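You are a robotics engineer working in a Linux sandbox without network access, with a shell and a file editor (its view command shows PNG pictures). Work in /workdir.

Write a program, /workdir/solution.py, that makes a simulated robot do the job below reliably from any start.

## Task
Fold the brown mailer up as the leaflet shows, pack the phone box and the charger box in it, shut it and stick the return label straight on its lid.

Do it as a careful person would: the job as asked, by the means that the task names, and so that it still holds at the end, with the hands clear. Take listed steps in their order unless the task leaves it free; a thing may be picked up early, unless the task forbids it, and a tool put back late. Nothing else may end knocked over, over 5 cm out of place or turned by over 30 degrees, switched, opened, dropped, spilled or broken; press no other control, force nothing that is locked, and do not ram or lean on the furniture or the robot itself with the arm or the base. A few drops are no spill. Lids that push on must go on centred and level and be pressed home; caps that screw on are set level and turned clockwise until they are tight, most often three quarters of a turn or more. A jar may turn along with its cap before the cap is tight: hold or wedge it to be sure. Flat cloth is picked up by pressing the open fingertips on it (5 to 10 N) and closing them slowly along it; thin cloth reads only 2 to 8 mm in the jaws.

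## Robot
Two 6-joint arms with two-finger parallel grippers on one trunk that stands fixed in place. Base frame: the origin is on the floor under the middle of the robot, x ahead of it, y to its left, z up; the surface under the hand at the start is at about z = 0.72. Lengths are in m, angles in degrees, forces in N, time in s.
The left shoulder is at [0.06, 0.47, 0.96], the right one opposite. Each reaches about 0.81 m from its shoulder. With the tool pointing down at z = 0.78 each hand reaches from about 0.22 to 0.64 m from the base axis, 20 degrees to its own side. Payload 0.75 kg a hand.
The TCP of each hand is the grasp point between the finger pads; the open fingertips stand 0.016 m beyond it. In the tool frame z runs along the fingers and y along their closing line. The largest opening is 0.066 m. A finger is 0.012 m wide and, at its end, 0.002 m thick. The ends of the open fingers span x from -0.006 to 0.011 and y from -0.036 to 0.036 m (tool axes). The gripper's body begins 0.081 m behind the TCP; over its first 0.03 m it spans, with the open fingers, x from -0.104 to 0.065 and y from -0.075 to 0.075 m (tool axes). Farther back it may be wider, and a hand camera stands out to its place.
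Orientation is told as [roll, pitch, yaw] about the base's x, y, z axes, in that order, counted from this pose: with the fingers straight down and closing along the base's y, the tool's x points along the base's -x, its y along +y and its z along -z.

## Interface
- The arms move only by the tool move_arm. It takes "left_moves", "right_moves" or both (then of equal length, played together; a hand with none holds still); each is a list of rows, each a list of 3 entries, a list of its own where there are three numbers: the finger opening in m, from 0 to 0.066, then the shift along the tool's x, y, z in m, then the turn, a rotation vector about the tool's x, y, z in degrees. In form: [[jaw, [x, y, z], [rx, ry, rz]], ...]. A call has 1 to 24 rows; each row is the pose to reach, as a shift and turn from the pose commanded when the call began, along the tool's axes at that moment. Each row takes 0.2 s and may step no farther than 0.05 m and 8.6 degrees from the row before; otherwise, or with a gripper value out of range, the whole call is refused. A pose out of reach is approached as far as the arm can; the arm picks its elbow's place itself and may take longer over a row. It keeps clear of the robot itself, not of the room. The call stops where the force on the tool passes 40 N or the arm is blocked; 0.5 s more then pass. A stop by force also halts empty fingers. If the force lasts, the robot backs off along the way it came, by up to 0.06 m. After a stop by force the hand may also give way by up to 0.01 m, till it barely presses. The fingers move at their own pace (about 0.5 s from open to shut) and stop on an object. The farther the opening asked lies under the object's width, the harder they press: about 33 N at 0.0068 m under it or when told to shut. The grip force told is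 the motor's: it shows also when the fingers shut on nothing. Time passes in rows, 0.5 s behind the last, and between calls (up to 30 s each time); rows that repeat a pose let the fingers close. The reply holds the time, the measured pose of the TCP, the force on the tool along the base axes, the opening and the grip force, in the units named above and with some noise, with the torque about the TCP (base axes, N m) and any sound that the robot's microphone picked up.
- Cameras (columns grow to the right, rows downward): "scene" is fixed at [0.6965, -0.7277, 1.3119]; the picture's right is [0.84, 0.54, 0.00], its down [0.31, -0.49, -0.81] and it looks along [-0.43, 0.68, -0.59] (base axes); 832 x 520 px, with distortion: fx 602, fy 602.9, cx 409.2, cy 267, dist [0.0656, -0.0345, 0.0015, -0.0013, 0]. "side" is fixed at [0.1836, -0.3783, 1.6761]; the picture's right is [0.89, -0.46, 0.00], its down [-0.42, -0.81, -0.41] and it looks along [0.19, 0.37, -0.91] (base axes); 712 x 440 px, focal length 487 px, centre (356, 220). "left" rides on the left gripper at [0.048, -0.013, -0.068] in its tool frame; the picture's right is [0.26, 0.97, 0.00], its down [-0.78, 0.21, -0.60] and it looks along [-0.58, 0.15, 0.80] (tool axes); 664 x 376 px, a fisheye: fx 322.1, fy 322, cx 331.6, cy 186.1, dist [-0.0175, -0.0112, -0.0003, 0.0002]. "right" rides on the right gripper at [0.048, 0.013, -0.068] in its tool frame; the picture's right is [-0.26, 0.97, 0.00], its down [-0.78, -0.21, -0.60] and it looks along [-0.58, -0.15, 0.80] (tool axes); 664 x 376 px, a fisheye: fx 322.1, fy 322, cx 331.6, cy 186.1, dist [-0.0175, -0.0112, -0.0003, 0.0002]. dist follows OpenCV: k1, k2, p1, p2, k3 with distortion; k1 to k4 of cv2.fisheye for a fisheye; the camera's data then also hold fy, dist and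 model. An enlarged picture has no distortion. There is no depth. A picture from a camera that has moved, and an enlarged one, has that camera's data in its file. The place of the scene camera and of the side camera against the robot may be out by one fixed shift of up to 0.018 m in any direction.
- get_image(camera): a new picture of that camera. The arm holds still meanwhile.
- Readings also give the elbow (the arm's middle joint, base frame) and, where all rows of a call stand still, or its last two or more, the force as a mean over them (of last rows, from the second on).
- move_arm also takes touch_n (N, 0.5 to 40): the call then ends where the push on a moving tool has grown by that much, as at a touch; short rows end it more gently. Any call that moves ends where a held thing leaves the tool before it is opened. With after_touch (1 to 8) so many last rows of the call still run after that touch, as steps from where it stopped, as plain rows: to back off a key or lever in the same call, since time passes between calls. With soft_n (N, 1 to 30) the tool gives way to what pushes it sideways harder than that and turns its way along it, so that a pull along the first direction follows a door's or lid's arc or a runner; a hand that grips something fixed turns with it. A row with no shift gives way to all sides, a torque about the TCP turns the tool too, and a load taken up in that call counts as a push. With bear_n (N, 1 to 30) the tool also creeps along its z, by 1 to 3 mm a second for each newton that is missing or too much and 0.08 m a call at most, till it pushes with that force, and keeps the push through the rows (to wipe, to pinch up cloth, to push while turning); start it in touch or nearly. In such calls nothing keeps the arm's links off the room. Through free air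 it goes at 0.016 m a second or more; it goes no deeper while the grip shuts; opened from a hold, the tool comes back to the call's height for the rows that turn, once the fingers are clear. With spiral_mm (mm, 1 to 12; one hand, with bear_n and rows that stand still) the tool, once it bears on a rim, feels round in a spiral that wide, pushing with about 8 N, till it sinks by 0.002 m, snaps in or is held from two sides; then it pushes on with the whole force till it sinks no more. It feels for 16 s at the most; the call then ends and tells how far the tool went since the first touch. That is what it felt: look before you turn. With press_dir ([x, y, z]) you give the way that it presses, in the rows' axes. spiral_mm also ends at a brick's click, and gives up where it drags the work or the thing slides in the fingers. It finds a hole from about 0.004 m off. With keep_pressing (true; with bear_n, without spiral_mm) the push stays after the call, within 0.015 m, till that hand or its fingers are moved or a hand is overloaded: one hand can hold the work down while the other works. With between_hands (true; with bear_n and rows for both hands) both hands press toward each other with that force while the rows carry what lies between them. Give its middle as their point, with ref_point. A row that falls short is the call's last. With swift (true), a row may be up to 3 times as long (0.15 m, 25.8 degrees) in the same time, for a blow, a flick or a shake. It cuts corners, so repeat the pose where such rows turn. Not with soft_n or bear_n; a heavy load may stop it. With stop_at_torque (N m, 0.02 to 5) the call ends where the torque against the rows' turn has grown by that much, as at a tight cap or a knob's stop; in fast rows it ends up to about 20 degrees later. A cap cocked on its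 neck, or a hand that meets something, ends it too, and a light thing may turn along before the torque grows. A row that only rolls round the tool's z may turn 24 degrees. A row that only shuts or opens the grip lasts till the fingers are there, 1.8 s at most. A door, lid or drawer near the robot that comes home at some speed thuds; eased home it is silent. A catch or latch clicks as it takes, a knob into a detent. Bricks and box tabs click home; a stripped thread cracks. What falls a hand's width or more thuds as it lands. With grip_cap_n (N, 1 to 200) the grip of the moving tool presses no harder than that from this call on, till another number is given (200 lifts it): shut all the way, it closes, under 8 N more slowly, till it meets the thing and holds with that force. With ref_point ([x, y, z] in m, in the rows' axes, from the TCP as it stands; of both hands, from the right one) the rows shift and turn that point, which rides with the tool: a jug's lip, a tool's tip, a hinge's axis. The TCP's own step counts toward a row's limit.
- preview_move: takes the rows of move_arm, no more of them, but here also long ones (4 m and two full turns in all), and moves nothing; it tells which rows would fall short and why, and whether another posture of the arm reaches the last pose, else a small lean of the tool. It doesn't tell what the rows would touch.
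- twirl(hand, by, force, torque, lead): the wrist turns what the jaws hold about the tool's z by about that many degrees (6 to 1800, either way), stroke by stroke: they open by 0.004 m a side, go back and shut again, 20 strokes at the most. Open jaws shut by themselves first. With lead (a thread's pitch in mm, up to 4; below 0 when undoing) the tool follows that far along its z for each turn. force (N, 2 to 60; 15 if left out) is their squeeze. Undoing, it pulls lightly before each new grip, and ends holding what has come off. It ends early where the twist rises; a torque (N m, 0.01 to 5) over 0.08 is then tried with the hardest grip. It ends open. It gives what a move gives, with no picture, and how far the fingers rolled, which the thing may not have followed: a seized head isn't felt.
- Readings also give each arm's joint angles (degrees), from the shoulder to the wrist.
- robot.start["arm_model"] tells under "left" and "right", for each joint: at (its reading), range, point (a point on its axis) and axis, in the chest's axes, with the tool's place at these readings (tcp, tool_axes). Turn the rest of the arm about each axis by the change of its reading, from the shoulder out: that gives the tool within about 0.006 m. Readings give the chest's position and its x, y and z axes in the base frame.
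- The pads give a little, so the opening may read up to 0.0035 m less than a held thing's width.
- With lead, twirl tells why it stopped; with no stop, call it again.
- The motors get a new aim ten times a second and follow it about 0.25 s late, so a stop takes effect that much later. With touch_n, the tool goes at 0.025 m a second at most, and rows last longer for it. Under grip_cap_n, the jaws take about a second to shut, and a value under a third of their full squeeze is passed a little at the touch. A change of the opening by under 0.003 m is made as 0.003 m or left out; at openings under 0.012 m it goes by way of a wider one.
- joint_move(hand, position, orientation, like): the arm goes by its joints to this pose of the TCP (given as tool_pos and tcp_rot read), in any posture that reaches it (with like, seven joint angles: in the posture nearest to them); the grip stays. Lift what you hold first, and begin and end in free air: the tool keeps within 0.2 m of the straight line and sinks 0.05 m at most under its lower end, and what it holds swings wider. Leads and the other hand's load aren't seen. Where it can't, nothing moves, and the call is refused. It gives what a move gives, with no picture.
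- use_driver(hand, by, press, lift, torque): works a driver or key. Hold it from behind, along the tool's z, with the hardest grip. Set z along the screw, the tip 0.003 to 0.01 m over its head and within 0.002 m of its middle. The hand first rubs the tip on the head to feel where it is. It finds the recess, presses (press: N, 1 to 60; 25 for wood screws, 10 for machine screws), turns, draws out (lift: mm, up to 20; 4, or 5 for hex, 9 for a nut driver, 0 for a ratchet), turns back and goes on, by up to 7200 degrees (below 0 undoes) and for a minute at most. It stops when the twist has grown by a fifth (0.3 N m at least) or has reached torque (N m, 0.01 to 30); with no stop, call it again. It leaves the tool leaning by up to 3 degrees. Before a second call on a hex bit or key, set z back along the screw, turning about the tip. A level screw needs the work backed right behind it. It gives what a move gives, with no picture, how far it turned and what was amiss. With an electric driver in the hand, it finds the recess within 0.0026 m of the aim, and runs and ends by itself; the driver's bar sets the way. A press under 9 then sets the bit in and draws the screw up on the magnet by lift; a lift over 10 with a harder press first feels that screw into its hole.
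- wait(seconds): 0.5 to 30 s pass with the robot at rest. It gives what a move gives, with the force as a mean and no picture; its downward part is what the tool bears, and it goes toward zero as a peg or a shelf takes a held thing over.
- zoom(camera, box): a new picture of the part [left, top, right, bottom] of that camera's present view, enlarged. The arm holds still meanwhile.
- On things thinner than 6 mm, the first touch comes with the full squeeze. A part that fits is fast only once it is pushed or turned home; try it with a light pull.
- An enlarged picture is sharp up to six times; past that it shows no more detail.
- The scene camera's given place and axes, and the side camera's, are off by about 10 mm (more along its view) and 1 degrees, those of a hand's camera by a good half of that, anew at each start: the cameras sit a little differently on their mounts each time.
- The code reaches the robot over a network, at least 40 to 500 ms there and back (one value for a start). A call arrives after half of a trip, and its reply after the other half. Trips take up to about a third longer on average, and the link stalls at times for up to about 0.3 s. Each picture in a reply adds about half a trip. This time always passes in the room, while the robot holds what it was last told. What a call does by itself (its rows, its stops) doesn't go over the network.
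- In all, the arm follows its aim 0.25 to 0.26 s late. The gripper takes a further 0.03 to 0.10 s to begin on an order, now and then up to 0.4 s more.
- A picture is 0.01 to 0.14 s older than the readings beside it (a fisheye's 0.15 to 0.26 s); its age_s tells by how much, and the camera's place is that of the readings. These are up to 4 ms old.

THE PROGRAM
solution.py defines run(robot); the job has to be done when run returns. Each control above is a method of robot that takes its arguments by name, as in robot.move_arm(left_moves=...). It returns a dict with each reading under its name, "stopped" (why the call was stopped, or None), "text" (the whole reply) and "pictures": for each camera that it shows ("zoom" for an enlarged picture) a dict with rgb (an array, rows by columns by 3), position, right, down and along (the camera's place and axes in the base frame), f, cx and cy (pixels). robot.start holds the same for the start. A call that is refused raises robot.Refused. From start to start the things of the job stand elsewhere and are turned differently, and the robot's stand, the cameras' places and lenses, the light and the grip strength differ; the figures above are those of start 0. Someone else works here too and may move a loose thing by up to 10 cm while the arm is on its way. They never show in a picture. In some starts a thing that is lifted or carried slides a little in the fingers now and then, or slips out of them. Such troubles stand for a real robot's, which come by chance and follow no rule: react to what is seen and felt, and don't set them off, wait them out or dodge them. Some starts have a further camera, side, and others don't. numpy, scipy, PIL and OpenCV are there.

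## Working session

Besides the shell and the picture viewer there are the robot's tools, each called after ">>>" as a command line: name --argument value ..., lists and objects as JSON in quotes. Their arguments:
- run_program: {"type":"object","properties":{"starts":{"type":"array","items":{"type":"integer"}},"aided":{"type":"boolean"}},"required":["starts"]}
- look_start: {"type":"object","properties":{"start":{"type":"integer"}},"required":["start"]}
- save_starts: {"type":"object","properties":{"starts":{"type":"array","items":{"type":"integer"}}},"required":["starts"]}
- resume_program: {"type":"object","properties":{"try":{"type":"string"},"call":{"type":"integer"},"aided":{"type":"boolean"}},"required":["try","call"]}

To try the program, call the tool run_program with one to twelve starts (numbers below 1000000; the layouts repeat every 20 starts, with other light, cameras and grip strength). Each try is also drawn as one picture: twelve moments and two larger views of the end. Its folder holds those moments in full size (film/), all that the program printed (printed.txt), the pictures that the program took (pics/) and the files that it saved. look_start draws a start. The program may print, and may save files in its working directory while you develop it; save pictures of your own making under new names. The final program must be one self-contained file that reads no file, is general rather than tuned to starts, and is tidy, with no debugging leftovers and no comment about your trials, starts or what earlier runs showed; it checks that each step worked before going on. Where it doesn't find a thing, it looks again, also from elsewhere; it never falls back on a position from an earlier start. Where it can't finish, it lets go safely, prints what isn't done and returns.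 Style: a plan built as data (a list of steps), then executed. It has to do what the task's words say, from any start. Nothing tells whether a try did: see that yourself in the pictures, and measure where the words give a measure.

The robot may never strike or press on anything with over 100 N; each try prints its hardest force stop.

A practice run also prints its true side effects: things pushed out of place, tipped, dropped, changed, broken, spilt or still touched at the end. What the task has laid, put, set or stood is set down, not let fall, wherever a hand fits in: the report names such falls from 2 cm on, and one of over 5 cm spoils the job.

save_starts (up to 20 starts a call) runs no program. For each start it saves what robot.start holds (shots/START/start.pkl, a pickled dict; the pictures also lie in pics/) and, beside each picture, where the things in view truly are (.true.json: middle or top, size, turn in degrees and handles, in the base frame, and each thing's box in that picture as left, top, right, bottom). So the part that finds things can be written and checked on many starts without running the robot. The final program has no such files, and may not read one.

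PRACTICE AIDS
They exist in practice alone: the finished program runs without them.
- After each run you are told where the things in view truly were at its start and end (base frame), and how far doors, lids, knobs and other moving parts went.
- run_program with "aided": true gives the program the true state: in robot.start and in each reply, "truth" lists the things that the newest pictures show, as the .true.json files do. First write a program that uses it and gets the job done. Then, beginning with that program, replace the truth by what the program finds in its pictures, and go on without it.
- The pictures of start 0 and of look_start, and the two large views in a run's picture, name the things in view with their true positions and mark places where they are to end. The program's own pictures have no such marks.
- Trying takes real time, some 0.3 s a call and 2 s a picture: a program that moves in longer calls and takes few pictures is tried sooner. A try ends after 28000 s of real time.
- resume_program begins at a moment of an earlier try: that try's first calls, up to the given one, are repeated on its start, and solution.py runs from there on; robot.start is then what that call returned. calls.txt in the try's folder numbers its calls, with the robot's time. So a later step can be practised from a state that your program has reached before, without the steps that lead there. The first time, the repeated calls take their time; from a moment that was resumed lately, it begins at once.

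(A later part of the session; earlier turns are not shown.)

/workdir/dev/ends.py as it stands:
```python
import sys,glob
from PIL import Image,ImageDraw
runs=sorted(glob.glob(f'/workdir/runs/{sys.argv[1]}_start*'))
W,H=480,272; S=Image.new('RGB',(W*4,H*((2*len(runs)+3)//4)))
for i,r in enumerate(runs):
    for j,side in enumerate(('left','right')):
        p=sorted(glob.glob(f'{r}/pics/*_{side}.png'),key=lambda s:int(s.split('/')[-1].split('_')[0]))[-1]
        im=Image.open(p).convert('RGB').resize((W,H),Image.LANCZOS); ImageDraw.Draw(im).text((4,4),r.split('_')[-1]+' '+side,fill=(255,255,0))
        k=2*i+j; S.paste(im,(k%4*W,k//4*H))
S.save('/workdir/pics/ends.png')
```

```bash
cd /workdir; cat src/b_arms.py src/z_aided.py
```

```text
# ---------------------------------------------------------------- cameras

def camera_pose(camera):
    u, _, v = np.linalg.svd(np.array([camera['right'], camera['down'], camera['along']]).T)
    return pose(camera['position'], u @ v)


def project(camera, T, points):
    """Pixels of base-frame points, with the camera at pose T."""
    d, k = (np.asarray(points) - T[:3, 3]) @ T[:3, :3], camera.get('dist')
    if camera.get('model') == 'fisheye':
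        r = np.hypot(d[..., 0], d[..., 1]) + 1e-12
        t = np.minimum(np.arctan2(r, d[..., 2]), 1.6)
        gain = t * np.polyval([*k[3::-1], 1], t * t) / r
        x, y = d[..., 0] * gain, d[..., 1] * gain
    else:
        x, y = (d[..., i] / np.maximum(d[..., 2], 1e-4) for i in (0, 1))
        if k is not None:
            r2 = np.minimum(x * x + y * y, 1.5)
            gain = np.polyval([k[4], k[1], k[0], 1], r2)
            x, y = (x * gain + 2 * k[2] * x * y + k[3] * (r2 + 2 * x * x),
                    y * gain + k[2] * (r2 + 2 * y * y) + 2 * k[3] * x * y)
    return np.stack([x * camera['f'] + camera['cx'], y * camera.get('fy', camera['f']) + camera['cy']], -1)


def sample(image, pixels):
    x, y = (np.float32(pixels[..., i]) for i in (0, 1))
    return cv2.remap(image, x, y, cv2.INTER_LINEAR, borderMode=cv2.BORDER_REPLICATE)


# ---------------------------------------------------------------- driving the arms

Aim = namedtuple('Aim', 'pose jaw push')
Row = namedtuple('Row', 'command aim q')
RAISED = rad([20, -15, 125])                # shoulder and elbow angles at which the wrist can turn any way


class Arm:
    """One arm: its readings, its calibration and what it was last told."""

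    def __init__(self, name):
        self.name, self.side = name, SIDES[name]
        self.calibration = np.zeros(21)     # camera mount, joint offsets, give under weight, shoulder mount
        self.trailing, self.trim, self.rise, self.contact = np.zeros(6), np.zeros(6), 0, TIP
        self.read = self.q = self.width = self.grip = self.row = None

    def update(self, reply):
        roll, pitch, yaw = rad(reply[self.name + '_tcp_rot'])
        self.read = pose(reply[self.name + '_tool_pos'], rz(yaw) @ ry(pitch) @ rx(roll) @ DOWN)
        self.q = rad(reply[self.name + '_joint angles'])[[0, 1, 3, 4, 5, 6]]
        self.width, self.grip = reply[self.name + '_gripper_width'], reply[self.name + '_grasp_force']

    def error(self, q, calibration=None):
        """What takes a pose as read to the true pose."""
        c = self.calibration if calibration is None else calibration
        offsets, mount = c[6:12].copy(), pose(shoulder(self.side))
        offsets[[1, 2, 4]] += c[12:15] * gravity(self.side, q)[[1, 2, 4]]
        return mount @ twist(c[15:]) @ inv(mount) @ fk(self.side, q + offsets) @ inv(fk(self.side, q))

    def pose(self):
        """The true pose of the tool."""
        return self.error(self.q) @ self.read

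    def miss(self):
        """From the fingertips to where they are meant to be."""
        return apply(self.row.aim.pose, self.contact) - apply(self.pose(), self.contact)

    def relax(self):
        self.trim, self.rise = np.zeros(6), 0

    def nudge(self):
        """Lean each joint's command a little harder against its friction, toward the aim."""
        miss = self.row.q - ik(self.side, self.read, self.q)
        miss = np.clip(miss, -0.015, 0.015) * (np.abs(miss) > rad(0.06))
        trailing = np.where(miss * self.trailing < 0, 0.5 * np.sign(miss), self.trailing) + 0.9 * miss / FRICTION
        self.trailing = np.clip(trailing, -1, 1)
        self.trim = self.trim + (trailing - self.trailing) * FRICTION

    def stay(self, jaw):
        """Take the command to be the one that keeps the arm where it is."""
        borne = fk(self.side, self.q - 0.8 * sag(self.side, self.q)) @ inv(fk(self.side, self.q))
        self.row = Row(borne @ self.read, Aim(self.pose(), jaw, np.zeros(3)), self.q)

    def solve(self, T, near):
        """Joint angles for a true pose. At a limit of the wrist, the fingertips still get there."""
        q = ik(self.side, T, near)
        for _ in range(2):
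            target = inv(self.error(q)) @ T
            q = ik(self.side, target, q)
        allowed = np.clip(q, LIMITS[:, 0] + 0.02, LIMITS[:, 1] - 0.02)
        if np.abs(allowed - q)[3:].max() > rad(15) or q[1] > LIMITS[1, 1] + rad(6) or q[2] < rad(12):
            raise Trouble(f'a pose is out of the {self.name} arm\'s reach')
        if (allowed != q)[3:].any():
            q[3:] = allowed[3:]
            for _ in range(3):
                miss = apply(target, self.contact) - apply(fk(self.side, q), self.contact)
                q[:3] += np.linalg.solve(jacobian(self.side, q, self.contact)[:, :3], miss)
        return q

    def plan(self, aim, before):
        """The row for an aim, allowing for the joints' sag, friction and give."""
        q = self.solve(aim.pose, before)
        self.trailing = np.clip(self.trailing + (q - before) / rad(0.15), -1, 1)
        give = jacobian(self.side, q, self.contact).T @ aim.push / STIFFNESS
        return Row(fk(self.side, q - sag(self.side, q) + FRICTION * self.trailing + self.trim + give), aim, q)


def between(a, b, t):
    return Aim(blend(a.pose, b.pose, t), a.jaw + t * (b.jaw - a.jaw), a.push + t * (b.push - a.push))


class Driver:
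    """Moves the arms through true poses."""

    def __init__(self, robot):
        self.robot, self.clicks = robot, 0
        self.arms = {side: Arm(name) for name, side in SIDES.items()}
        self.take(robot.wait(seconds=0.5))
        for arm in self.arms.values():
            arm.stay(arm.width)

    def take(self, reply):
        for arm in self.arms.values():
            arm.update(reply)
        self.clicks += str(reply.get('heard')).count('click')
        return reply

    def move(self, ways, step=30, turn=7, hold=0, **options):
        """Lead each arm through its list of aims, by at most step mm and turn degrees a row."""
        rows = {arm: [arm.row] for arm in ways}
        for aims in zip(*ways.values()):
            legs = [(arm, rows[arm][-1].aim, aim) for arm, aim in zip(ways, aims)]
            count = int(np.ceil(max(max(*np.divide(apart(a.pose, b.pose), (step / 1e3, turn)),
                                        norm(b.push - a.push) / 4, 1) for _, a, b in legs) - 1e-6))
            for arm, a, b in legs:
                for t in np.arange(1, count + 1) / count:
                    rows[arm].append(arm.plan(between(a, b, t), rows[arm][-1].q))
        queue = list(zip(*rows.values()))[1:]
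        self.play(list(ways), queue + queue[-1:] * hold, options)

    def play(self, arms, queue, options):
        """Play rows in as many calls as they need."""
        for _ in range(len(queue) + 4):
            queue = self.send(arms, queue, options)
            if not queue:
                return
        raise Trouble('an arm is kept from its way')

    def send(self, arms, queue, options):
        """Play one call's worth of rows and return those that are left.

        The rows go on after a grip has slid off, or after a jolt to the hand that holds the work down.
        """
        i, last = 0, [arm.row for arm in arms]
        while i < min(len(queue), 24):
            if any(max(np.divide(apart(a.command, b.command), (0.049, 8.4))) > 1 for a, b in zip(last, queue[i])):
                queue.insert(i, [b._replace(command=blend(a.command, b.command, 0.5)) for a, b in zip(last, queue[i])])
            else:
                i, last = i + 1, queue[i]
        moves = {}
        for k, arm in enumerate(arms):
            steps = [(rows[k].aim.jaw, inv(arm.row.command) @ rows[k].command) for rows in queue[:i]]
            moves[arm.name + '_moves'] = [[float(np.clip(jaw, 0, 0.066)), T[:3, 3].tolist(),
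                                           deg(rotvec(T[:3, :3])).tolist()] for jaw, T in steps]
        reply = self.take(self.robot.move_arm(**moves, **options))
        stopped = str(reply['stopped'] or '')
        short = re.findall(r'(\w+) hand out of reach.*?row (\d+).*?short by ([\d.]+)', reply['text'])
        i = min(map(int, [i, *re.findall(r'row (\d+)', stopped)[:1], *(row for _, row, _ in short)]))
        for arm, row in zip(arms, queue[i - 1]):
            arm.row = row
            for _, _, distance in (entry for entry in short if entry[0] == arm.name):
                arm.stay(row.aim.jaw)
                if float(distance) > 0.03:
                    raise Trouble(f'the {arm.name} arm falls short')
        if not stopped:
            return queue[i:]
        holders = [(arm, arm.row.aim) for arm in self.arms.values() if arm not in arms and arm.row.aim.push.any()]
        self.halt()
        for arm, aim in holders:
            self.move({arm: [aim._replace(push=0.85 * aim.push)]})
        if 'held thing' in stopped or any(arm.name in stopped for arm, _ in holders):
            return queue[i - 1:]
        raise Trouble(stopped)

    def halt(self):
        """After a stop both arms stand where they are."""
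        for arm in self.arms.values():
            arm.stay(arm.row.aim.jaw)

    @staticmethod
    def attempt(action, *arguments, **options):
        """Tell whether an action ran to its end."""
        try:
            action(*arguments, **options)
        except Trouble:
            return False
        return True

    def settle(self, arms):
        """Trim the commands until the fingertips are where they are meant to be, or are plainly blocked."""
        misses = []
        for _ in range(6):
            off = [arm for arm in arms if norm(arm.miss()) > 0.0012]
            misses.append(max(norm(arm.miss()) for arm in arms))
            if not off or len(misses) > 2 and min(misses[-3:]) > max(0.003, 0.8 * misses[-3]):
                return
            for arm in off:
                arm.nudge()
            self.move({arm: [arm.row.aim] for arm in off}, hold=1)

    def swing(self, arm, aim, flip=False):
        """Go to an aim by the joints, with the wrist bent the usual way or flipped; if need be, by a detour."""
        arm.relax()
        if abs(aim.jaw - arm.row.aim.jaw) > 0.002:
            self.move({arm: [arm.row.aim._replace(jaw=aim.jaw)]})
        if self.by_joints(arm, aim, flip):
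            return
        aside = pose([0, 0.08 * arm.side, 0.07])
        self.move({arm: [arm.row.aim._replace(pose=aside @ arm.row.aim.pose)]})
        near = aim._replace(pose=aside @ aim.pose)
        if not self.by_joints(arm, near, flip):
            self.detour(arm, near, flip)
        self.move({arm: [aim]})

    def detour(self, arm, aim, flip):
        """Go to an aim by way of a raised posture, in which the wrist is rolled and then bent over."""
        start, goal = arm.q, arm.solve(aim.pose, postures(arm.side, aim.pose)[flip])
        raised = [np.r_[RAISED, rolled[3], rad(31) * np.sign(bent[4]), rolled[5]]
                  for rolled, bent in ((start, start), (goal, start), (goal, goal))]
        path = [q for a, b in zip([start] + raised, raised + [goal])
                for q in np.linspace(a, b, int(np.abs(b - a).max() / rad(7)) + 2)[1:]]
        rows = [Row(fk(arm.side, q), aim._replace(pose=arm.error(q) @ fk(arm.side, q)), q) for q in path]
        self.play([arm], [[row] for row in rows], {})

    def by_joints(self, arm, aim, flip):
        """Try one joint move to an aim, and tell whether it got there."""
        row = arm.plan(aim, postures(arm.side, aim.pose)[flip])
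        trailing, M = np.sign(row.q - arm.q), row.command[:3, :3] @ DOWN
        angles = [np.arctan2(M[2, 1], M[2, 2]), -np.arcsin(M[2, 0]), np.arctan2(M[1, 0], M[0, 0])]
        try:
            reply = self.take(self.robot.joint_move(
                hand=arm.name, position=row.command[:3, 3].tolist(), orientation=deg(angles).tolist(),
                like=np.insert(deg(row.q), 2, 0).tolist()))
        except self.robot.Refused:
            return False
        arm.row, arm.trailing = row, trailing
        if reply['stopped']:
            self.halt()
            if 'held thing' not in reply['stopped']:
                raise Trouble(reply['stopped'])
        return not reply['stopped']

    def wait(self, seconds):
        self.take(self.robot.wait(seconds=seconds))

    def photos(self, *arms):
        """Views of these hands' cameras, once the arms have come to rest."""
        self.wait(0.6)
        return [View(self.robot.get_image(camera=arm.name)['pictures'][arm.name], arm) for arm in arms]

    # The verbs of a stroke.

    def perform(self, stroke, side, frame, goal=None):
        """Play a stroke in a frame. A tow takes that frame to the goal."""
        for who, verb, ways, options in stroke:
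            arms = [self.arms[w * side] for w in who]
            if verb == 'tow':
                frame = self.tow(arms, frame, goal, **options)
            else:
                getattr(self, 'do_' + verb)(arms, frame, *ways, **options)

    @staticmethod
    def aim(arm, frame, way):
        arm.contact = way.offset(arm.side)
        push = frame[:3, :3] @ np.multiply(way.push, (1, arm.side, 1))
        return Aim(pose(arm.rise * UP) @ frame @ way.pose(arm.side), way.grip / 1e3, push)

    def tow(self, arms, start, goal, squeeze=0, drag=0, slip=0, **options):
        """Carry the hands along with a frame, pressing toward each other or against a drag. Returns where it ends."""
        ways, rest = {}, {}
        shifts = [blend(start, goal, t) @ inv(start) for t in np.linspace(0, 1 + slip, 7)]
        for arm, other in zip(arms, arms[::-1]):
            aim, tip = arm.row.aim, apply(arm.row.aim.pose, TIP)
            gap, travel = (apply(other.row.aim.pose, TIP) - tip) * (1, 1, 0), apply(shifts[1], tip) - tip
            push = aim.push + squeeze * gap / (norm(gap) + 1e-9) + drag * travel / (norm(travel) + 0.001)
            ways[arm] = [Aim(D @ aim.pose, aim.jaw, D[:3, :3] @ push) for D in shifts]
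            rest[arm] = [ways[arm][-1]._replace(push=aim.push)]
        self.move(ways, hold=1, **options)
        self.move(rest, hold=1)
        return shifts[-1] @ start

    def do_go(self, arms, frame, *ways, **options):
        self.move({arm: [self.aim(arm, frame, way) for way in ways] for arm in arms}, **options)

    def do_turn(self, arms, frame, way, flip):
        for arm in arms:
            self.swing(arm, self.aim(arm, frame, way), flip)

    def do_settle(self, arms, _):
        self.settle(arms)

    def do_relax(self, arms, _):
        for arm in arms:
            arm.relax()

    def do_ground(self, arms, _):
        """Count heights from the surface that the fingertips now bear on."""
        for arm in arms:
            arm.rise = np.clip(arm.rise - arm.miss()[2], -0.004, 0.004)

    def do_dwell(self, _, __, seconds):
        self.wait(seconds)

    def do_feel(self, arms, _, least, most):
        """Check the width (mm) of what the fingers hold."""
        for arm in arms:
            if not least <= arm.width * 1e3 <= most:
                raise Trouble(f'the {arm.name} hand does not hold what it should')

    def do_arrive(self, arms, _, within):
        """Check that the fingertips have got to their aim."""
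        for arm in arms:
            if norm(arm.miss()) * 1e3 > within:
                raise Trouble(f'something is in the {arm.name} hand\'s way')

    def do_if(self, arms, frame, test, then):
        if test(self, arms[0]):
            self.perform(then, arms[0].side, frame)

    def do_pinch(self, arms, frame, first, *ways):
        """Close gently on an edge, and follow the waypoints with the opening that was felt."""
        self.do_go(arms, frame, first.but(grip=first.jaw - 5, push=first.push), hold=3, grip_cap_n=7)
        extra = np.clip(arms[0].width * 1e3 - first.jaw, -5, 5)
        ways = [way.but(jaw=way.jaw + extra, grip=way.jaw + extra - 5, push=way.push) for way in ways]
        self.do_go(arms, frame, *ways, turn=8, hold=1)
        self.do_go(arms, frame, ways[-1].but((0, 0, 2)), hold=1)


# ---- development harness (logging only)
import pickle, glob, time, traceback, builtins
np.set_printoptions(precision=3,suppress=True,linewidth=170)
_trace=open('trace.txt','w')
def print(*a):
    line=' '.join(map(str,a)); _trace.write(line+'\n'); _trace.flush()
    if globals().get('LOUD') or line.startswith(('FAILED','DONE','real','ERROR','While','The label')): builtins.print(line[:200])
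SHORT={'front wall':'front','back wall':'back','lid':'lid','tuck flap':'tuck'}
for w,s,g in(('left','L',1),('right','R',-1)):
    for a,k in(('front ear','front_ear'),('back ear','back_ear'),('lid wing','wing'),('outer wall','outer'),('wall top','top'),('inner wall','inner')): SHORT[w+' '+a]=k+s
class Spy:
    def __init__(s,robot): s.r=robot; s.Refused=robot.Refused; s.start=robot.start; s.truth={}; s.now={}; s.n=0; s.t=0; s.log=[]; s.calls=[]; s.seen(robot.start); s.told={}; s.tag=''
    def seen(s,r):
        s.t=r.get('time',s.t); now={SHORT.get(t['name'].replace('brown mailer ',''),t['name']):t for t in r.get('truth',[])}; s.now.update(now); s.truth.update(now)
        odd=[l for l in r['text'].split('\n') if l.startswith(('stopped','heard')) or 'short' in l and 'joints allow' not in l]
        if odd: print('   !',round(s.t),re.sub(r'\(the readings.*|; the commanded.*|stopped in |the force on the tool passed its limit|, approached as far as the arm can','',' '.join(odd))[:130])
    def __getattr__(s,name):
        def call(**kw):
            s.n+=1
            try: r=getattr(s.r,name)(**kw)
            except s.Refused as e: print('   refused',name,str(e)[:200]); raise
            s.seen(r)
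            if 'left_tool_pos' in r: s.last=r; s.calls.append((s.n,name,s.tag,kw,{k:v for k,v in r.items() if k not in('pictures','truth')}))
            return r
        return call
    def angles(s): return {k:v['now'] for k,v in s.now.items() if k in PANELS}
def wrap(owner,name):
    def deco(f):
        old=owner[name] if isinstance(owner,dict) else getattr(owner,name); new=lambda *a,**k:f(old,*a,**k)
        owner.__setitem__(name,new) if isinstance(owner,dict) else setattr(owner,name,new)
    return deco
@wrap(Driver,'photos')
def _(old,self,*arms):
    s=self.robot; s.now={}; V=old(self,*arms)
    for v in V: s.log.append(dict(c=v.camera,side=v.arm.side,q=v.q,cal=v.arm.calibration,T=v.pose(),width=v.arm.width,tag=s.tag,truth=dict(s.truth),now=list(s.now),t=s.t,hand=v.arm.pose(),other=self.arms[-v.arm.side].pose()))
    return V
_m=[0]
@wrap(Tracker,'misfit')
def _(old,self,x): _m[0]=old(self,x); return _m[0]
@wrap(Tracker,'search')
def _(old,self,x): print(f'    search (misfit {_m[0]:.3f})'); return old(self,x)
@wrap(Job,'look')
def _(old,self,**ex):
    s=self.robot; before=dict(box=self.box,angles=dict(self.angles),expected=ex,locked=set(self.locked))
    try: return old(self,**ex)
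    finally:
        for e in s.log[-2:]: e.update(look=True,before=before,box=self.box,angles=dict(self.angles))
        D=inv(before['box'])@self.box; A={k:v for k,v in self.angles.items() if abs(v-s.told.get(k,0))>3.5}; s.told.update(A); T=s.angles()
        print(f'  {s.t:.0f}s #{len(s.log)-2}',' '.join(f'{k}={v:.0f}' for k,v in A.items()),'| moved',(D[:2,3]*1e3).round().astype(int),int(deg(xy_yaw(D)[2]).round()),f'm{_m[0]*100:.1f}'*int(_m[0]>0.005),*[f'{k}!{T[k]:.0f}' for k in T if abs(T[k]-self.angles[k])>7])
@wrap(Planner,'best')
def _(old,self,sweeps,*a):
    c=old(self,sweeps,*a); _,k,place,tow=c; w=sweeps[k]
    print(f'  plan {c.cost:.0f} opt{k} {place[:2]} {deg(place[2]):.0f} tow={tow} gap {w.clearance(place[None],self.things)[0]:.0f} margin {w.margins(place[None],self.bounds).min():.0f} lee {w.leeway(place,self.arms):.0f} things {len(self.things)}'); return c
@wrap(Job,'slide')
def _(old,self,name,shift):
    p=self.things[name].pose[:2,3]; print('    slide',name,p,shift[:2]); old(self,name,shift); print('    slid, off by',((self.things[name].pose[:2,3]-p-shift[:2])*1e3).round())
@wrap(Job,'sight_label')
def _(old,self,hold): r=old(self,hold); print('    hold',np.round(hold,1),np.round(r,1)); return r
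@wrap(globals(),'calibrate')
def _(old,*a): r=old(*a); print('  misses',(r[1]*1e3).round(1)); return r
@wrap(globals(),'find_blank')
def _(old,*a): r=old(*a); print('  blank',xy_yaw(r[0]),f'{r[1]:.2f}'); return r
@wrap(globals(),'best_spot')
def _(old,views,name,z,middle,radius):
    r=old(views,name,z,middle,radius)
    if radius<0.2 and r[1] is not None: print(f'    in box: {name} {r[0]:.2f}',((r[1][:2,3]-middle)*1e3).round(),deg(xy_yaw(r[1])[2]).round(1))
    return r
@wrap(Job,'note')
def _(old,self,name,T):
    if name not in self.things or apart(T,self.things[name].pose)[0]>0.012: print('    seen',name,T[:2,3],deg(xy_yaw(T)[2]).round())
    old(self,name,T)
@wrap(Job,'sight_box')
def _(old,self,name,g): g=old(self,name,g); print('    grasp',round(g.cost),g.R[:,2].round(2),g.put.jaw); return g
@wrap(Job,'label_skew')
def _(old,self,v): r=old(self,v); print('    skew',r); return r
@wrap(Job,'back_off')
def _(old,self,*a,**k):
    tb=sys.exc_info()[2]
    if tb: print('    at',[(f.name,f.lineno) for f in traceback.extract_tb(tb)][1:4],f'call {self.robot.n} t {self.robot.t:.0f} #{len(self.robot.log)}'); self.drive.photos(*self.arms.values())
    return old(self,*a,**k)
import sys
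_settles=[]
@wrap(Driver,'settle')
def _(old,self,arms):
    n=self.robot.n; a=[norm(x.miss())*1e3 for x in arms]; old(self,arms); b=[norm(x.miss())*1e3 for x in arms]; _settles.append((self.robot.n-n,max(a),max(b)))
    if max(b)>2.5: print(f'    settle {self.robot.t:.0f}s',np.round(a,1),np.round(b,1))
@wrap(Driver,'do_ground')
def _(old,self,arms,f):
    old(self,arms,f)
    if abs(arms[0].rise)>0.0025: print(f'    ground {self.robot.t:.0f}s {arms[0].name} {arms[0].rise*1e3:.1f}')
def checkpoint(job,i):
    s=job.robot; st=dict(i=i,cal={k:a.calibration for k,a in job.arms.items()},rows={k:tuple([a.row.command,tuple(a.row.aim),a.row.q,a.trailing,a.trim]) for k,a in job.arms.items()},things={k:tuple(t) for k,t in job.things.items()},told=s.told,
        job={k:(tuple(v) if k in('bounds','hold') and v else v) for k,v in vars(job).items() if k not in('robot','drive','arms','things')},t=s.t,n=s.n)
    pickle.dump(st,open(f'ck{i:02d}.pkl','wb'))
def restore(job,path):
    st=pickle.load(open(path,'rb')); s=job.robot; vars(job).update(st['job']); s.told=st['told']; job.things={k:Thing(*t) for k,t in st['things'].items()}
    for k,a in job.arms.items(): a.calibration=st['cal'][k]; c,aim,q,a.trailing,a.trim=st['rows'][k]; a.row=Row(c,Aim(*aim),q)
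    if job.bounds: job.bounds=Bounds(*(tuple(job.bounds)+(0.215,))[:3])
    s.n+=st['n']; return st['i']
def run(robot):
    s=Spy(robot); job=Job(s); first=0; t0=time.time()
    try:
        if RESUME and robot.start["time"]>5: first=restore(job,min((f'/workdir/runs/{r}/ck{i:02d}.pkl' for r,i in RESUME),key=lambda p:abs(pickle.load(open(p,'rb'))['t']-robot.start['time'])))
        if first and "PREP" in globals(): first=PREP(job) or first
        for i,step in list(enumerate(PLAN))[first:(LAST if first else globals().get("LAST0",99))+1]:
            checkpoint(job,i); print(f'{i} {step.title} @{s.n}'); s.tag=step.title
            if not job.carry_out(step._replace(tries=min(step.tries,TRIES))): print('FAILED',step.title); job.back_off(); break
        else: checkpoint(job,min(LAST+1,len(PLAN))); print('DONE @',s.n)
    except Exception as e: print('ERROR',repr(e),[(f.name,f.lineno) for f in traceback.extract_tb(e.__traceback__)])
    print('settles',np.mean(_settles+[(0,0,0)],0).round(1)); print('real',round(time.time()-t0)); pickle.dump(s.log,open('log.pkl','wb')); pickle.dump(s.calls,open('calls.pkl','wb'))

TRACE=globals().get('TRACE')
if TRACE:
    _go=Driver.do_go; _last={}
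    def traced(self,arms,frame,*ways,**o):
        s=self.robot; mode=TRACE(s,arms,ways,o)
        if not mode: return _go(self,arms,frame,*ways,**o)
        for k,w in enumerate(ways):
            try: _go(self,arms,frame,w,**{**o,'hold':o.get('hold',0) if k==len(ways)-1 else 0})
            finally:
                if mode>1: self.photos(*[arms[0],self.arms[-arms[0].side]][:mode-1])
                A={k:v for k,v in s.angles().items() if abs(v-_last.setdefault(k,v))>1.5}; _last.update(A); out=''
                for a in arms:
                    tip=apply(inv(frame)@a.pose(),w.offset(a.side))*1e3*[1,a.side,1]; F=frame[:3,:3].T@s.last[a.name+'_contact_force']*[1,a.side,1]
                    out+=f' {a.name[0]} d{(tip-w.p).round().astype(int)} F{F.round().astype(int)} w{a.width*1e3:.1f}/{a.grip:.0f}'
                print(f'#{len(s.log)-1} {w.p.round().astype(int)}{out}',' '.join(f'{k}={v:.1f}' for k,v in A.items()))
    Driver.do_go=traced
```

```bash
cd /workdir; ls runs/128_start329 runs/128_start329/film; ls runs/128_start329/pics | tail -50 | head -50; python3 dev/ends.py 128
```

```text
runs/128_start329:
calls.txt
film
film.png
pics
printed.txt
solution.py

runs/128_start329/film:
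00_0s.png
01_45s.png
02_86s.png
03_142s.png
04_259s.png
05_384s.png
06_584s.png
07_758s.png
08_949s.png
09_1173s.png
10_1372s.png
11_1604s.png
688_right.json
688_right.png
692_left.json
692_left.png
726_left.json
726_left.png
727_right.json
727_right.png
731_left.json
731_left.png
732_right.json
732_right.png
736_left.json
736_left.png
750_left.json
750_left.png
755_left.json
755_left.png
784_left.json
784_left.png
785_right.json
785_right.png
824_left.json
824_left.png
825_right.json
825_right.png
852_left.json
852_left.png
853_right.json
853_right.png
879_left.json
879_left.png
880_right.json
880_right.png
907_left.json
907_left.png
908_right.json
908_right.png
934_left.json
934_left.png
935_right.json
935_right.png
964_left.json
964_left.png
965_right.json
965_right.png
997_left.json
997_left.png
998_right.json
998_right.png
```

```bash
cd /workdir; ls runs/128_start329/pics/*.png | xargs -n1 basename | tr '\n' ' '; echo; awk 'NR>=560 && NR<=740' runs/128_start329/calls.txt | tr '\n' ';' | cut -c1-6000; cat dev/sheet.py
```

```text
000_left.png 000_right.png 000_scene.png 000_side.png 006_left.png 007_right.png 010_left.png 014_left.png 017_left.png 021_left.png 025_left.png 028_left.png 032_left.png 036_left.png 041_right.png 044_right.png 048_right.png 051_right.png 055_right.png 058_right.png 062_right.png 066_right.png 072_left.png 073_right.png 078_right.png 081_right.png 100_left.png 101_right.png 1033_left.png 1034_right.png 144_left.png 145_right.png 164_left.png 165_right.png 186_left.png 187_right.png 222_left.png 223_right.png 240_left.png 241_right.png 264_left.png 265_right.png 280_left.png 281_right.png 306_left.png 307_right.png 337_left.png 338_right.png 362_left.png 363_right.png 385_left.png 386_right.png 411_left.png 412_right.png 438_left.png 439_right.png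 468_left.png 469_right.png 502_left.png 503_right.png 537_left.png 538_right.png 553_left.png 554_right.png 588_left.png 589_right.png 623_left.png 624_right.png 644_left.png 645_right.png 659_left.png 660_right.png 664_left.png 665_right.png 687_left.png 688_right.png 692_left.png 726_left.png 727_right.png 731_left.png 732_right.png 736_left.png 750_left.png 755_left.png 784_left.png 785_right.png 824_left.png 825_right.png 852_left.png 853_right.png 879_left.png 880_right.png 907_left.png 908_right.png 934_left.png 935_right.png 964_left.png 965_right.png 997_left.png 998_right.png 
560 964.0 s move_arm;561 966.7 s move_arm;562 968.7 s move_arm;563 971.3 s move_arm;564 974.8 s move_arm;565 976.0 s move_arm;566 978.1 s joint_move;567 979.1 s move_arm;568 983.2 s joint_move;569 984.4 s wait;570 984.4 s get_image;571 984.5 s get_image;572 989.1 s move_arm;573 990.1 s joint_move;574 992.5 s move_arm;575 993.4 s move_arm;576 994.4 s move_arm;577 995.4 s move_arm;578 996.3 s move_arm;579 997.3 s move_arm;580 998.3 s move_arm;581 999.4 s move_arm;582 1001.2 s move_arm;583 1002.8 s wait;584 1005.1 s move_arm;585 1007.1 s move_arm;586 1007.9 s joint_move;587 1009.2 s move_arm;588 1010.1 s joint_move;589 1011.3 s wait;590 1011.3 s get_image;591 1011.5 s get_image;592 1015.5 s move_arm;593 1016.5 s joint_move;594 1018.9 s move_arm;595 1019.9 s move_arm;596 1021.0 s move_arm;597 1023.2 s move_arm;598 1024.8 s wait;599 1027.3 s move_arm;600 1029.3 s move_arm;601 1030.1 s joint_move;602 1031.2 s move_arm;603 1032.2 s joint_move;604 1033.4 s wait;605 1033.4 s get_image;606 1033.5 s get_image;607 1037.2 s joint_move;608 1038.0 s joint_move;609 1039.1 s wait;610 1039.2 s get_image;611 1039.3 s get_image;612 1042.2 s move_arm;613 1043.1 s joint_move;614 1045.5 s move_arm;615 1046.5 s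 move_arm;616 1047.4 s move_arm;617 1048.8 s move_arm;618 1050.6 s move_arm;619 1051.3 s move_arm;620 1054.7 s move_arm;621 1055.7 s move_arm;622 1056.7 s move_arm;623 1057.6 s move_arm;624 1058.6 s move_arm;625 1059.6 s move_arm;626 1060.9 s move_arm;627 1063.1 s move_arm;628 1064.4 s move_arm;629 1065.4 s joint_move;630 1066.5 s joint_move;631 1067.6 s wait;632 1067.7 s get_image;633 1067.8 s get_image;634 1070.1 s joint_move;635 1071.0 s move_arm;636 1072.2 s wait;637 1072.2 s get_image;638 1074.4 s move_arm;639 1075.4 s move_arm;640 1077.0 s move_arm;641 1077.9 s move_arm;642 1078.9 s move_arm;643 1079.9 s move_arm;644 1080.8 s move_arm;645 1081.8 s move_arm;646 1082.8 s move_arm;647 1084.6 s move_arm;648 1087.2 s move_arm;649 1088.1 s move_arm;650 1089.7 s joint_move;651 1094.4 s move_arm;652 1095.4 s move_arm;653 1096.4 s move_arm;654 1097.4 s move_arm;655 1098.3 s move_arm;656 1099.3 s move_arm;657 1101.3 s move_arm;658 1102.2 s move_arm;659 1103.2 s move_arm;660 1104.2 s move_arm;661 1105.2 s move_arm;662 1107.5 s move_arm;663 1109.1 s move_arm;664 1110.9 s move_arm;665 1113.7 s move_arm;666 1114.4 s move_arm;667 1115.6 s joint_move;668 1116.3 s joint_move;669 1117.5 s wait;670 1117.5 s get_image;671 1117.7 s get_image;672 1120.1 s joint_move;673 1120.9 s joint_move;674 1122.0 s wait;675 1122.1 s get_image;676 1122.2 s get_image;677 1124.0 s joint_move;678 1125.3 s joint_move;679 1126.5 s wait;680 1126.6 s get_image;681 1128.1 s joint_move;682 1129.8 s move_arm;683 1131.1 s joint_move;684 1133.5 s move_arm;685 1134.5 s move_arm;686 1135.4 s move_arm;687 1137.2 s move_arm;688 1139.4 s move_arm;689 1142.3 s move_arm;690 1143.1 s move_arm;691 1144.3 s joint_move;692 1145.7 s joint_move;693 1146.8 s wait;694 1146.9 s get_image;695 1148.5 s joint_move;696 1150.0 s joint_move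;697 1150.8 s move_arm;698 1152.0 s wait;699 1152.0 s get_image;700 1154.2 s move_arm;701 1155.2 s move_arm;702 1156.2 s move_arm;703 1157.1 s move_arm;704 1158.1 s move_arm;705 1159.1 s move_arm;706 1160.7 s move_arm;707 1161.6 s move_arm;708 1163.4 s move_arm;709 1166.0 s move_arm;710 1166.7 s move_arm;711 1168.4 s joint_move;712 1173.0 s move_arm;713 1174.0 s move_arm;714 1174.9 s move_arm;715 1175.9 s move_arm;716 1176.9 s move_arm;717 1178.8 s move_arm;718 1179.8 s move_arm;719 1182.2 s move_arm;720 1183.8 s move_arm;721 1185.6 s move_arm;722 1188.2 s move_arm;723 1189.0 s move_arm;724 1190.1 s joint_move;725 1190.9 s joint_move;726 1192.1 s wait;727 1192.1 s get_image;728 1192.2 s get_image;729 1193.9 s move_arm;730 1195.2 s joint_move;731 1197.4 s move_arm;732 1199.6 s move_arm;733 1200.8 s move_arm;734 1202.6 s joint_move;735 1204.8 s move_arm;736 1207.0 s move_arm;737 1211.4 s move_arm;738 1214.8 s move_arm;739 1216.0 s move_arm;740 1217.1 s move_arm;
import sys,pickle,glob,numpy as np,cv2
def load(run): return pickle.load(open(glob.glob(f'/workdir/runs/{int(run):03d}_*/log.pkl')[0] if '_' not in str(run) else f'/workdir/runs/{run}/log.pkl','rb'))
def sheet(ims,cols,w,out='/workdir/pics/t.png'):
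    ims=[cv2.resize(i,(w,int(w*ims[0].shape[0]/ims[0].shape[1])),interpolation=cv2.INTER_AREA) for i in ims]
    while len(ims)%cols: ims.append(np.zeros_like(ims[0]))
    cv2.imwrite(out,np.vstack([np.hstack(ims[i:i+cols]) for i in range(0,len(ims),cols)])[...,::-1])
if __name__=='__main__':
    L=load(sys.argv[1])
    if len(sys.argv)==2:
        print(' | '.join(f"{i}:{'LR'[e['side']<0]}{'*' if e.get('look') else ''} {e['t']:.0f}" for i,e in enumerate(L)))
    else:
        ims=[]
        for i in eval(sys.argv[4]):
            im=L[i]['c']['rgb'].copy(); cv2.putText(im,f"{i} {'LR'[L[i]['side']<0]} {L[i]['t']:.0f}",(5,25),0,0.8,(255,255,0),2); ims.append(im)
        sheet(ims,int(sys.argv[2]),int(sys.argv[3]))
```

View /workdir/pics/ends.png

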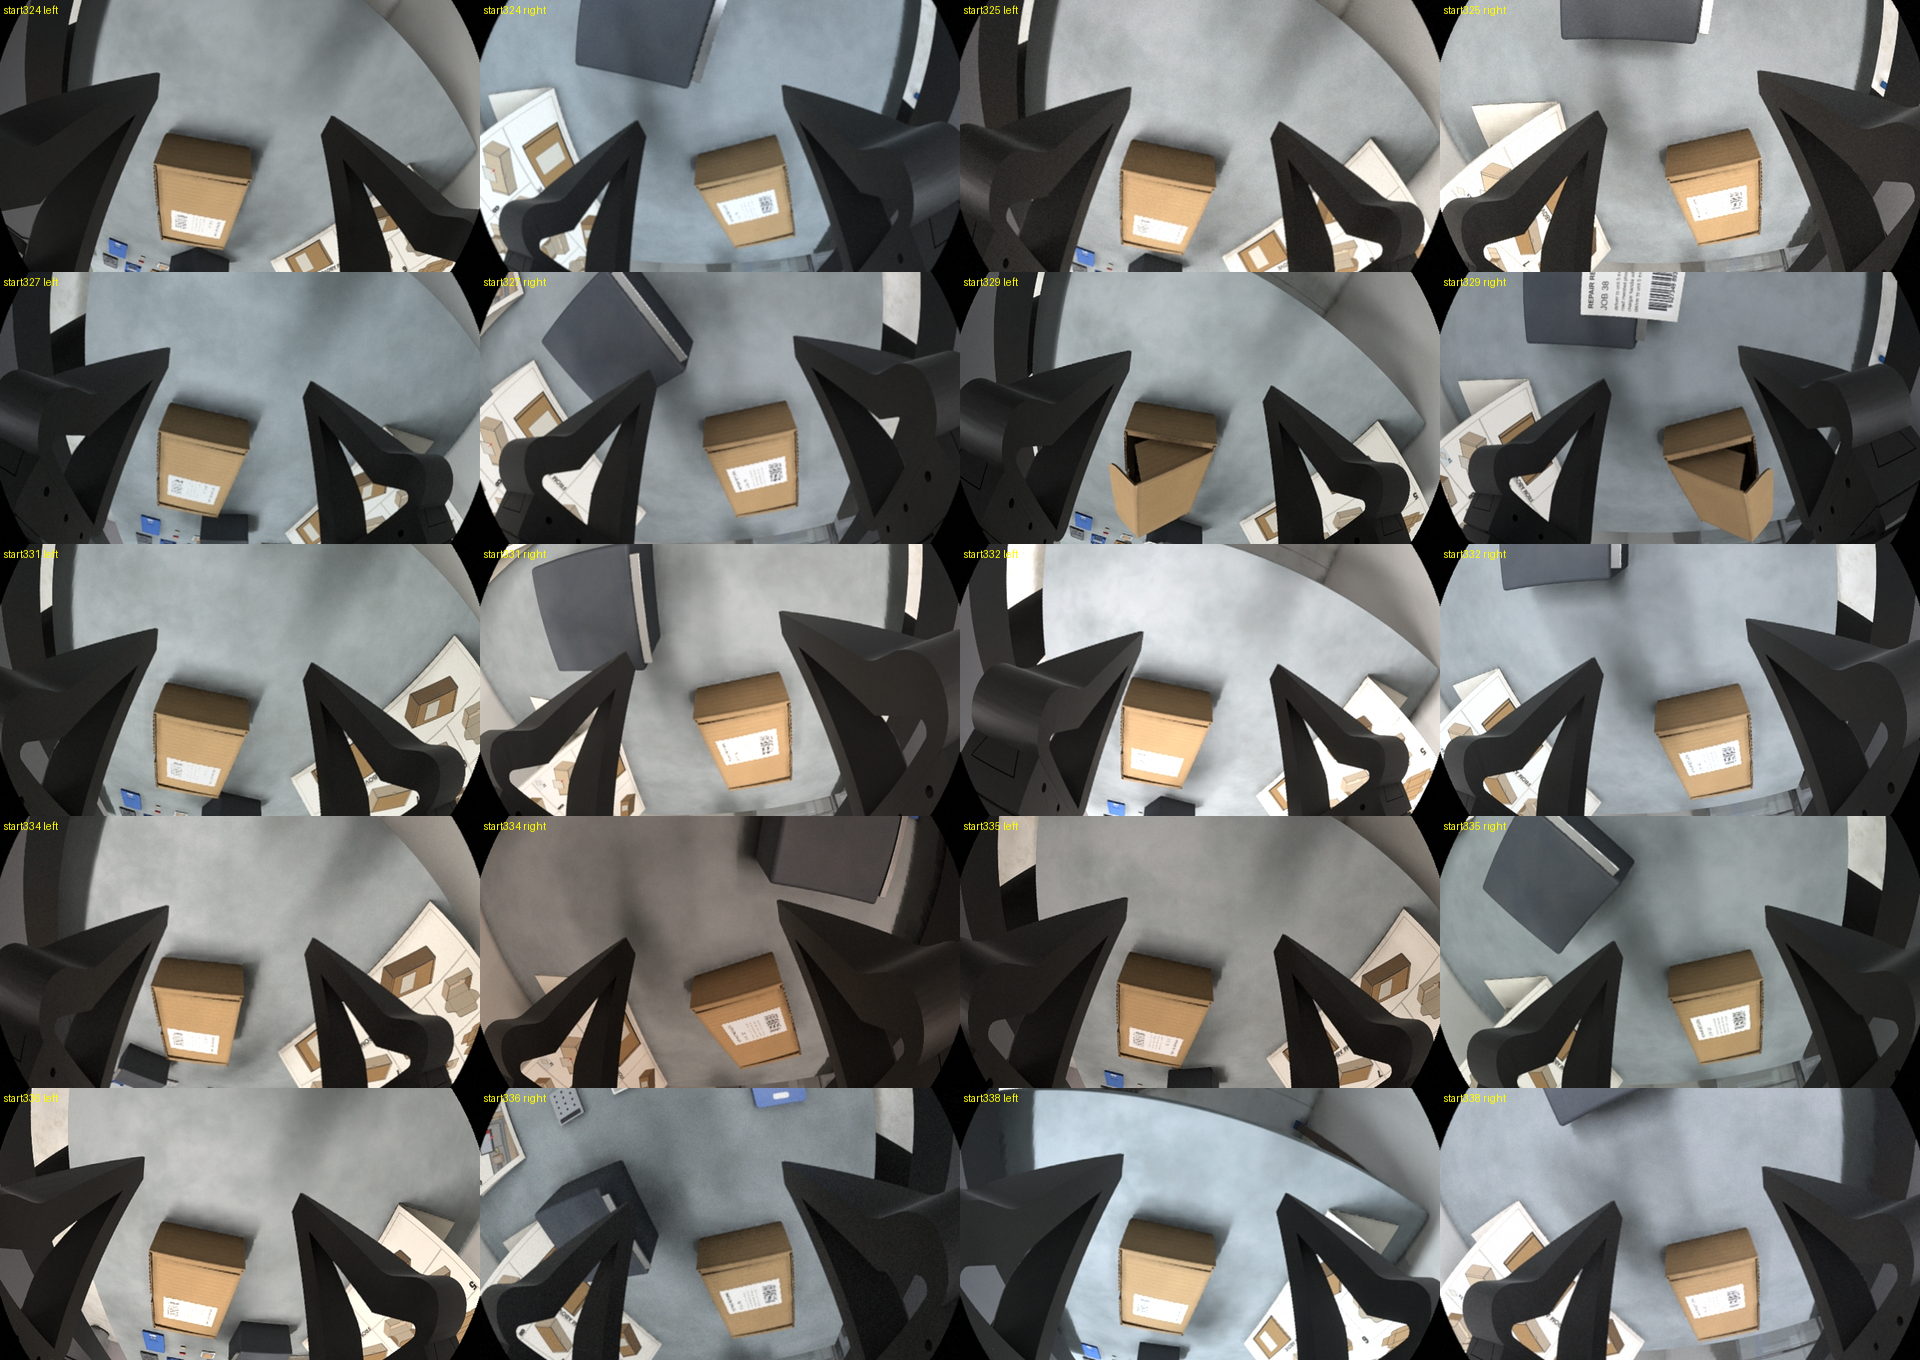

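```bash
cd /workdir; python3 - <<'E'
import cv2,numpy as np
names='588_left 589_right 623_left 624_right 644_left 645_right 659_left 660_right 824_left 825_right 852_left 853_right 879_left 880_right 907_left 908_right 934_left 935_right 997_left 998_right'.split()
ims=[]
for n in names:
    im=cv2.imread(f'runs/128_start329/pics/{n}.png')[110:376,190:490]
    im=cv2.resize(im,None,fx=1.5,fy=1.5,interpolation=cv2.INTER_CUBIC); cv2.putText(im,n,(5,20),0,0.6,(0,255,255),2); ims.append(im)
cv2.imwrite('pics/t.png',np.vstack([np.hstack(ims[i:i+4]) for i in range(0,20,4)]))
E
```

```text
(no output)
```

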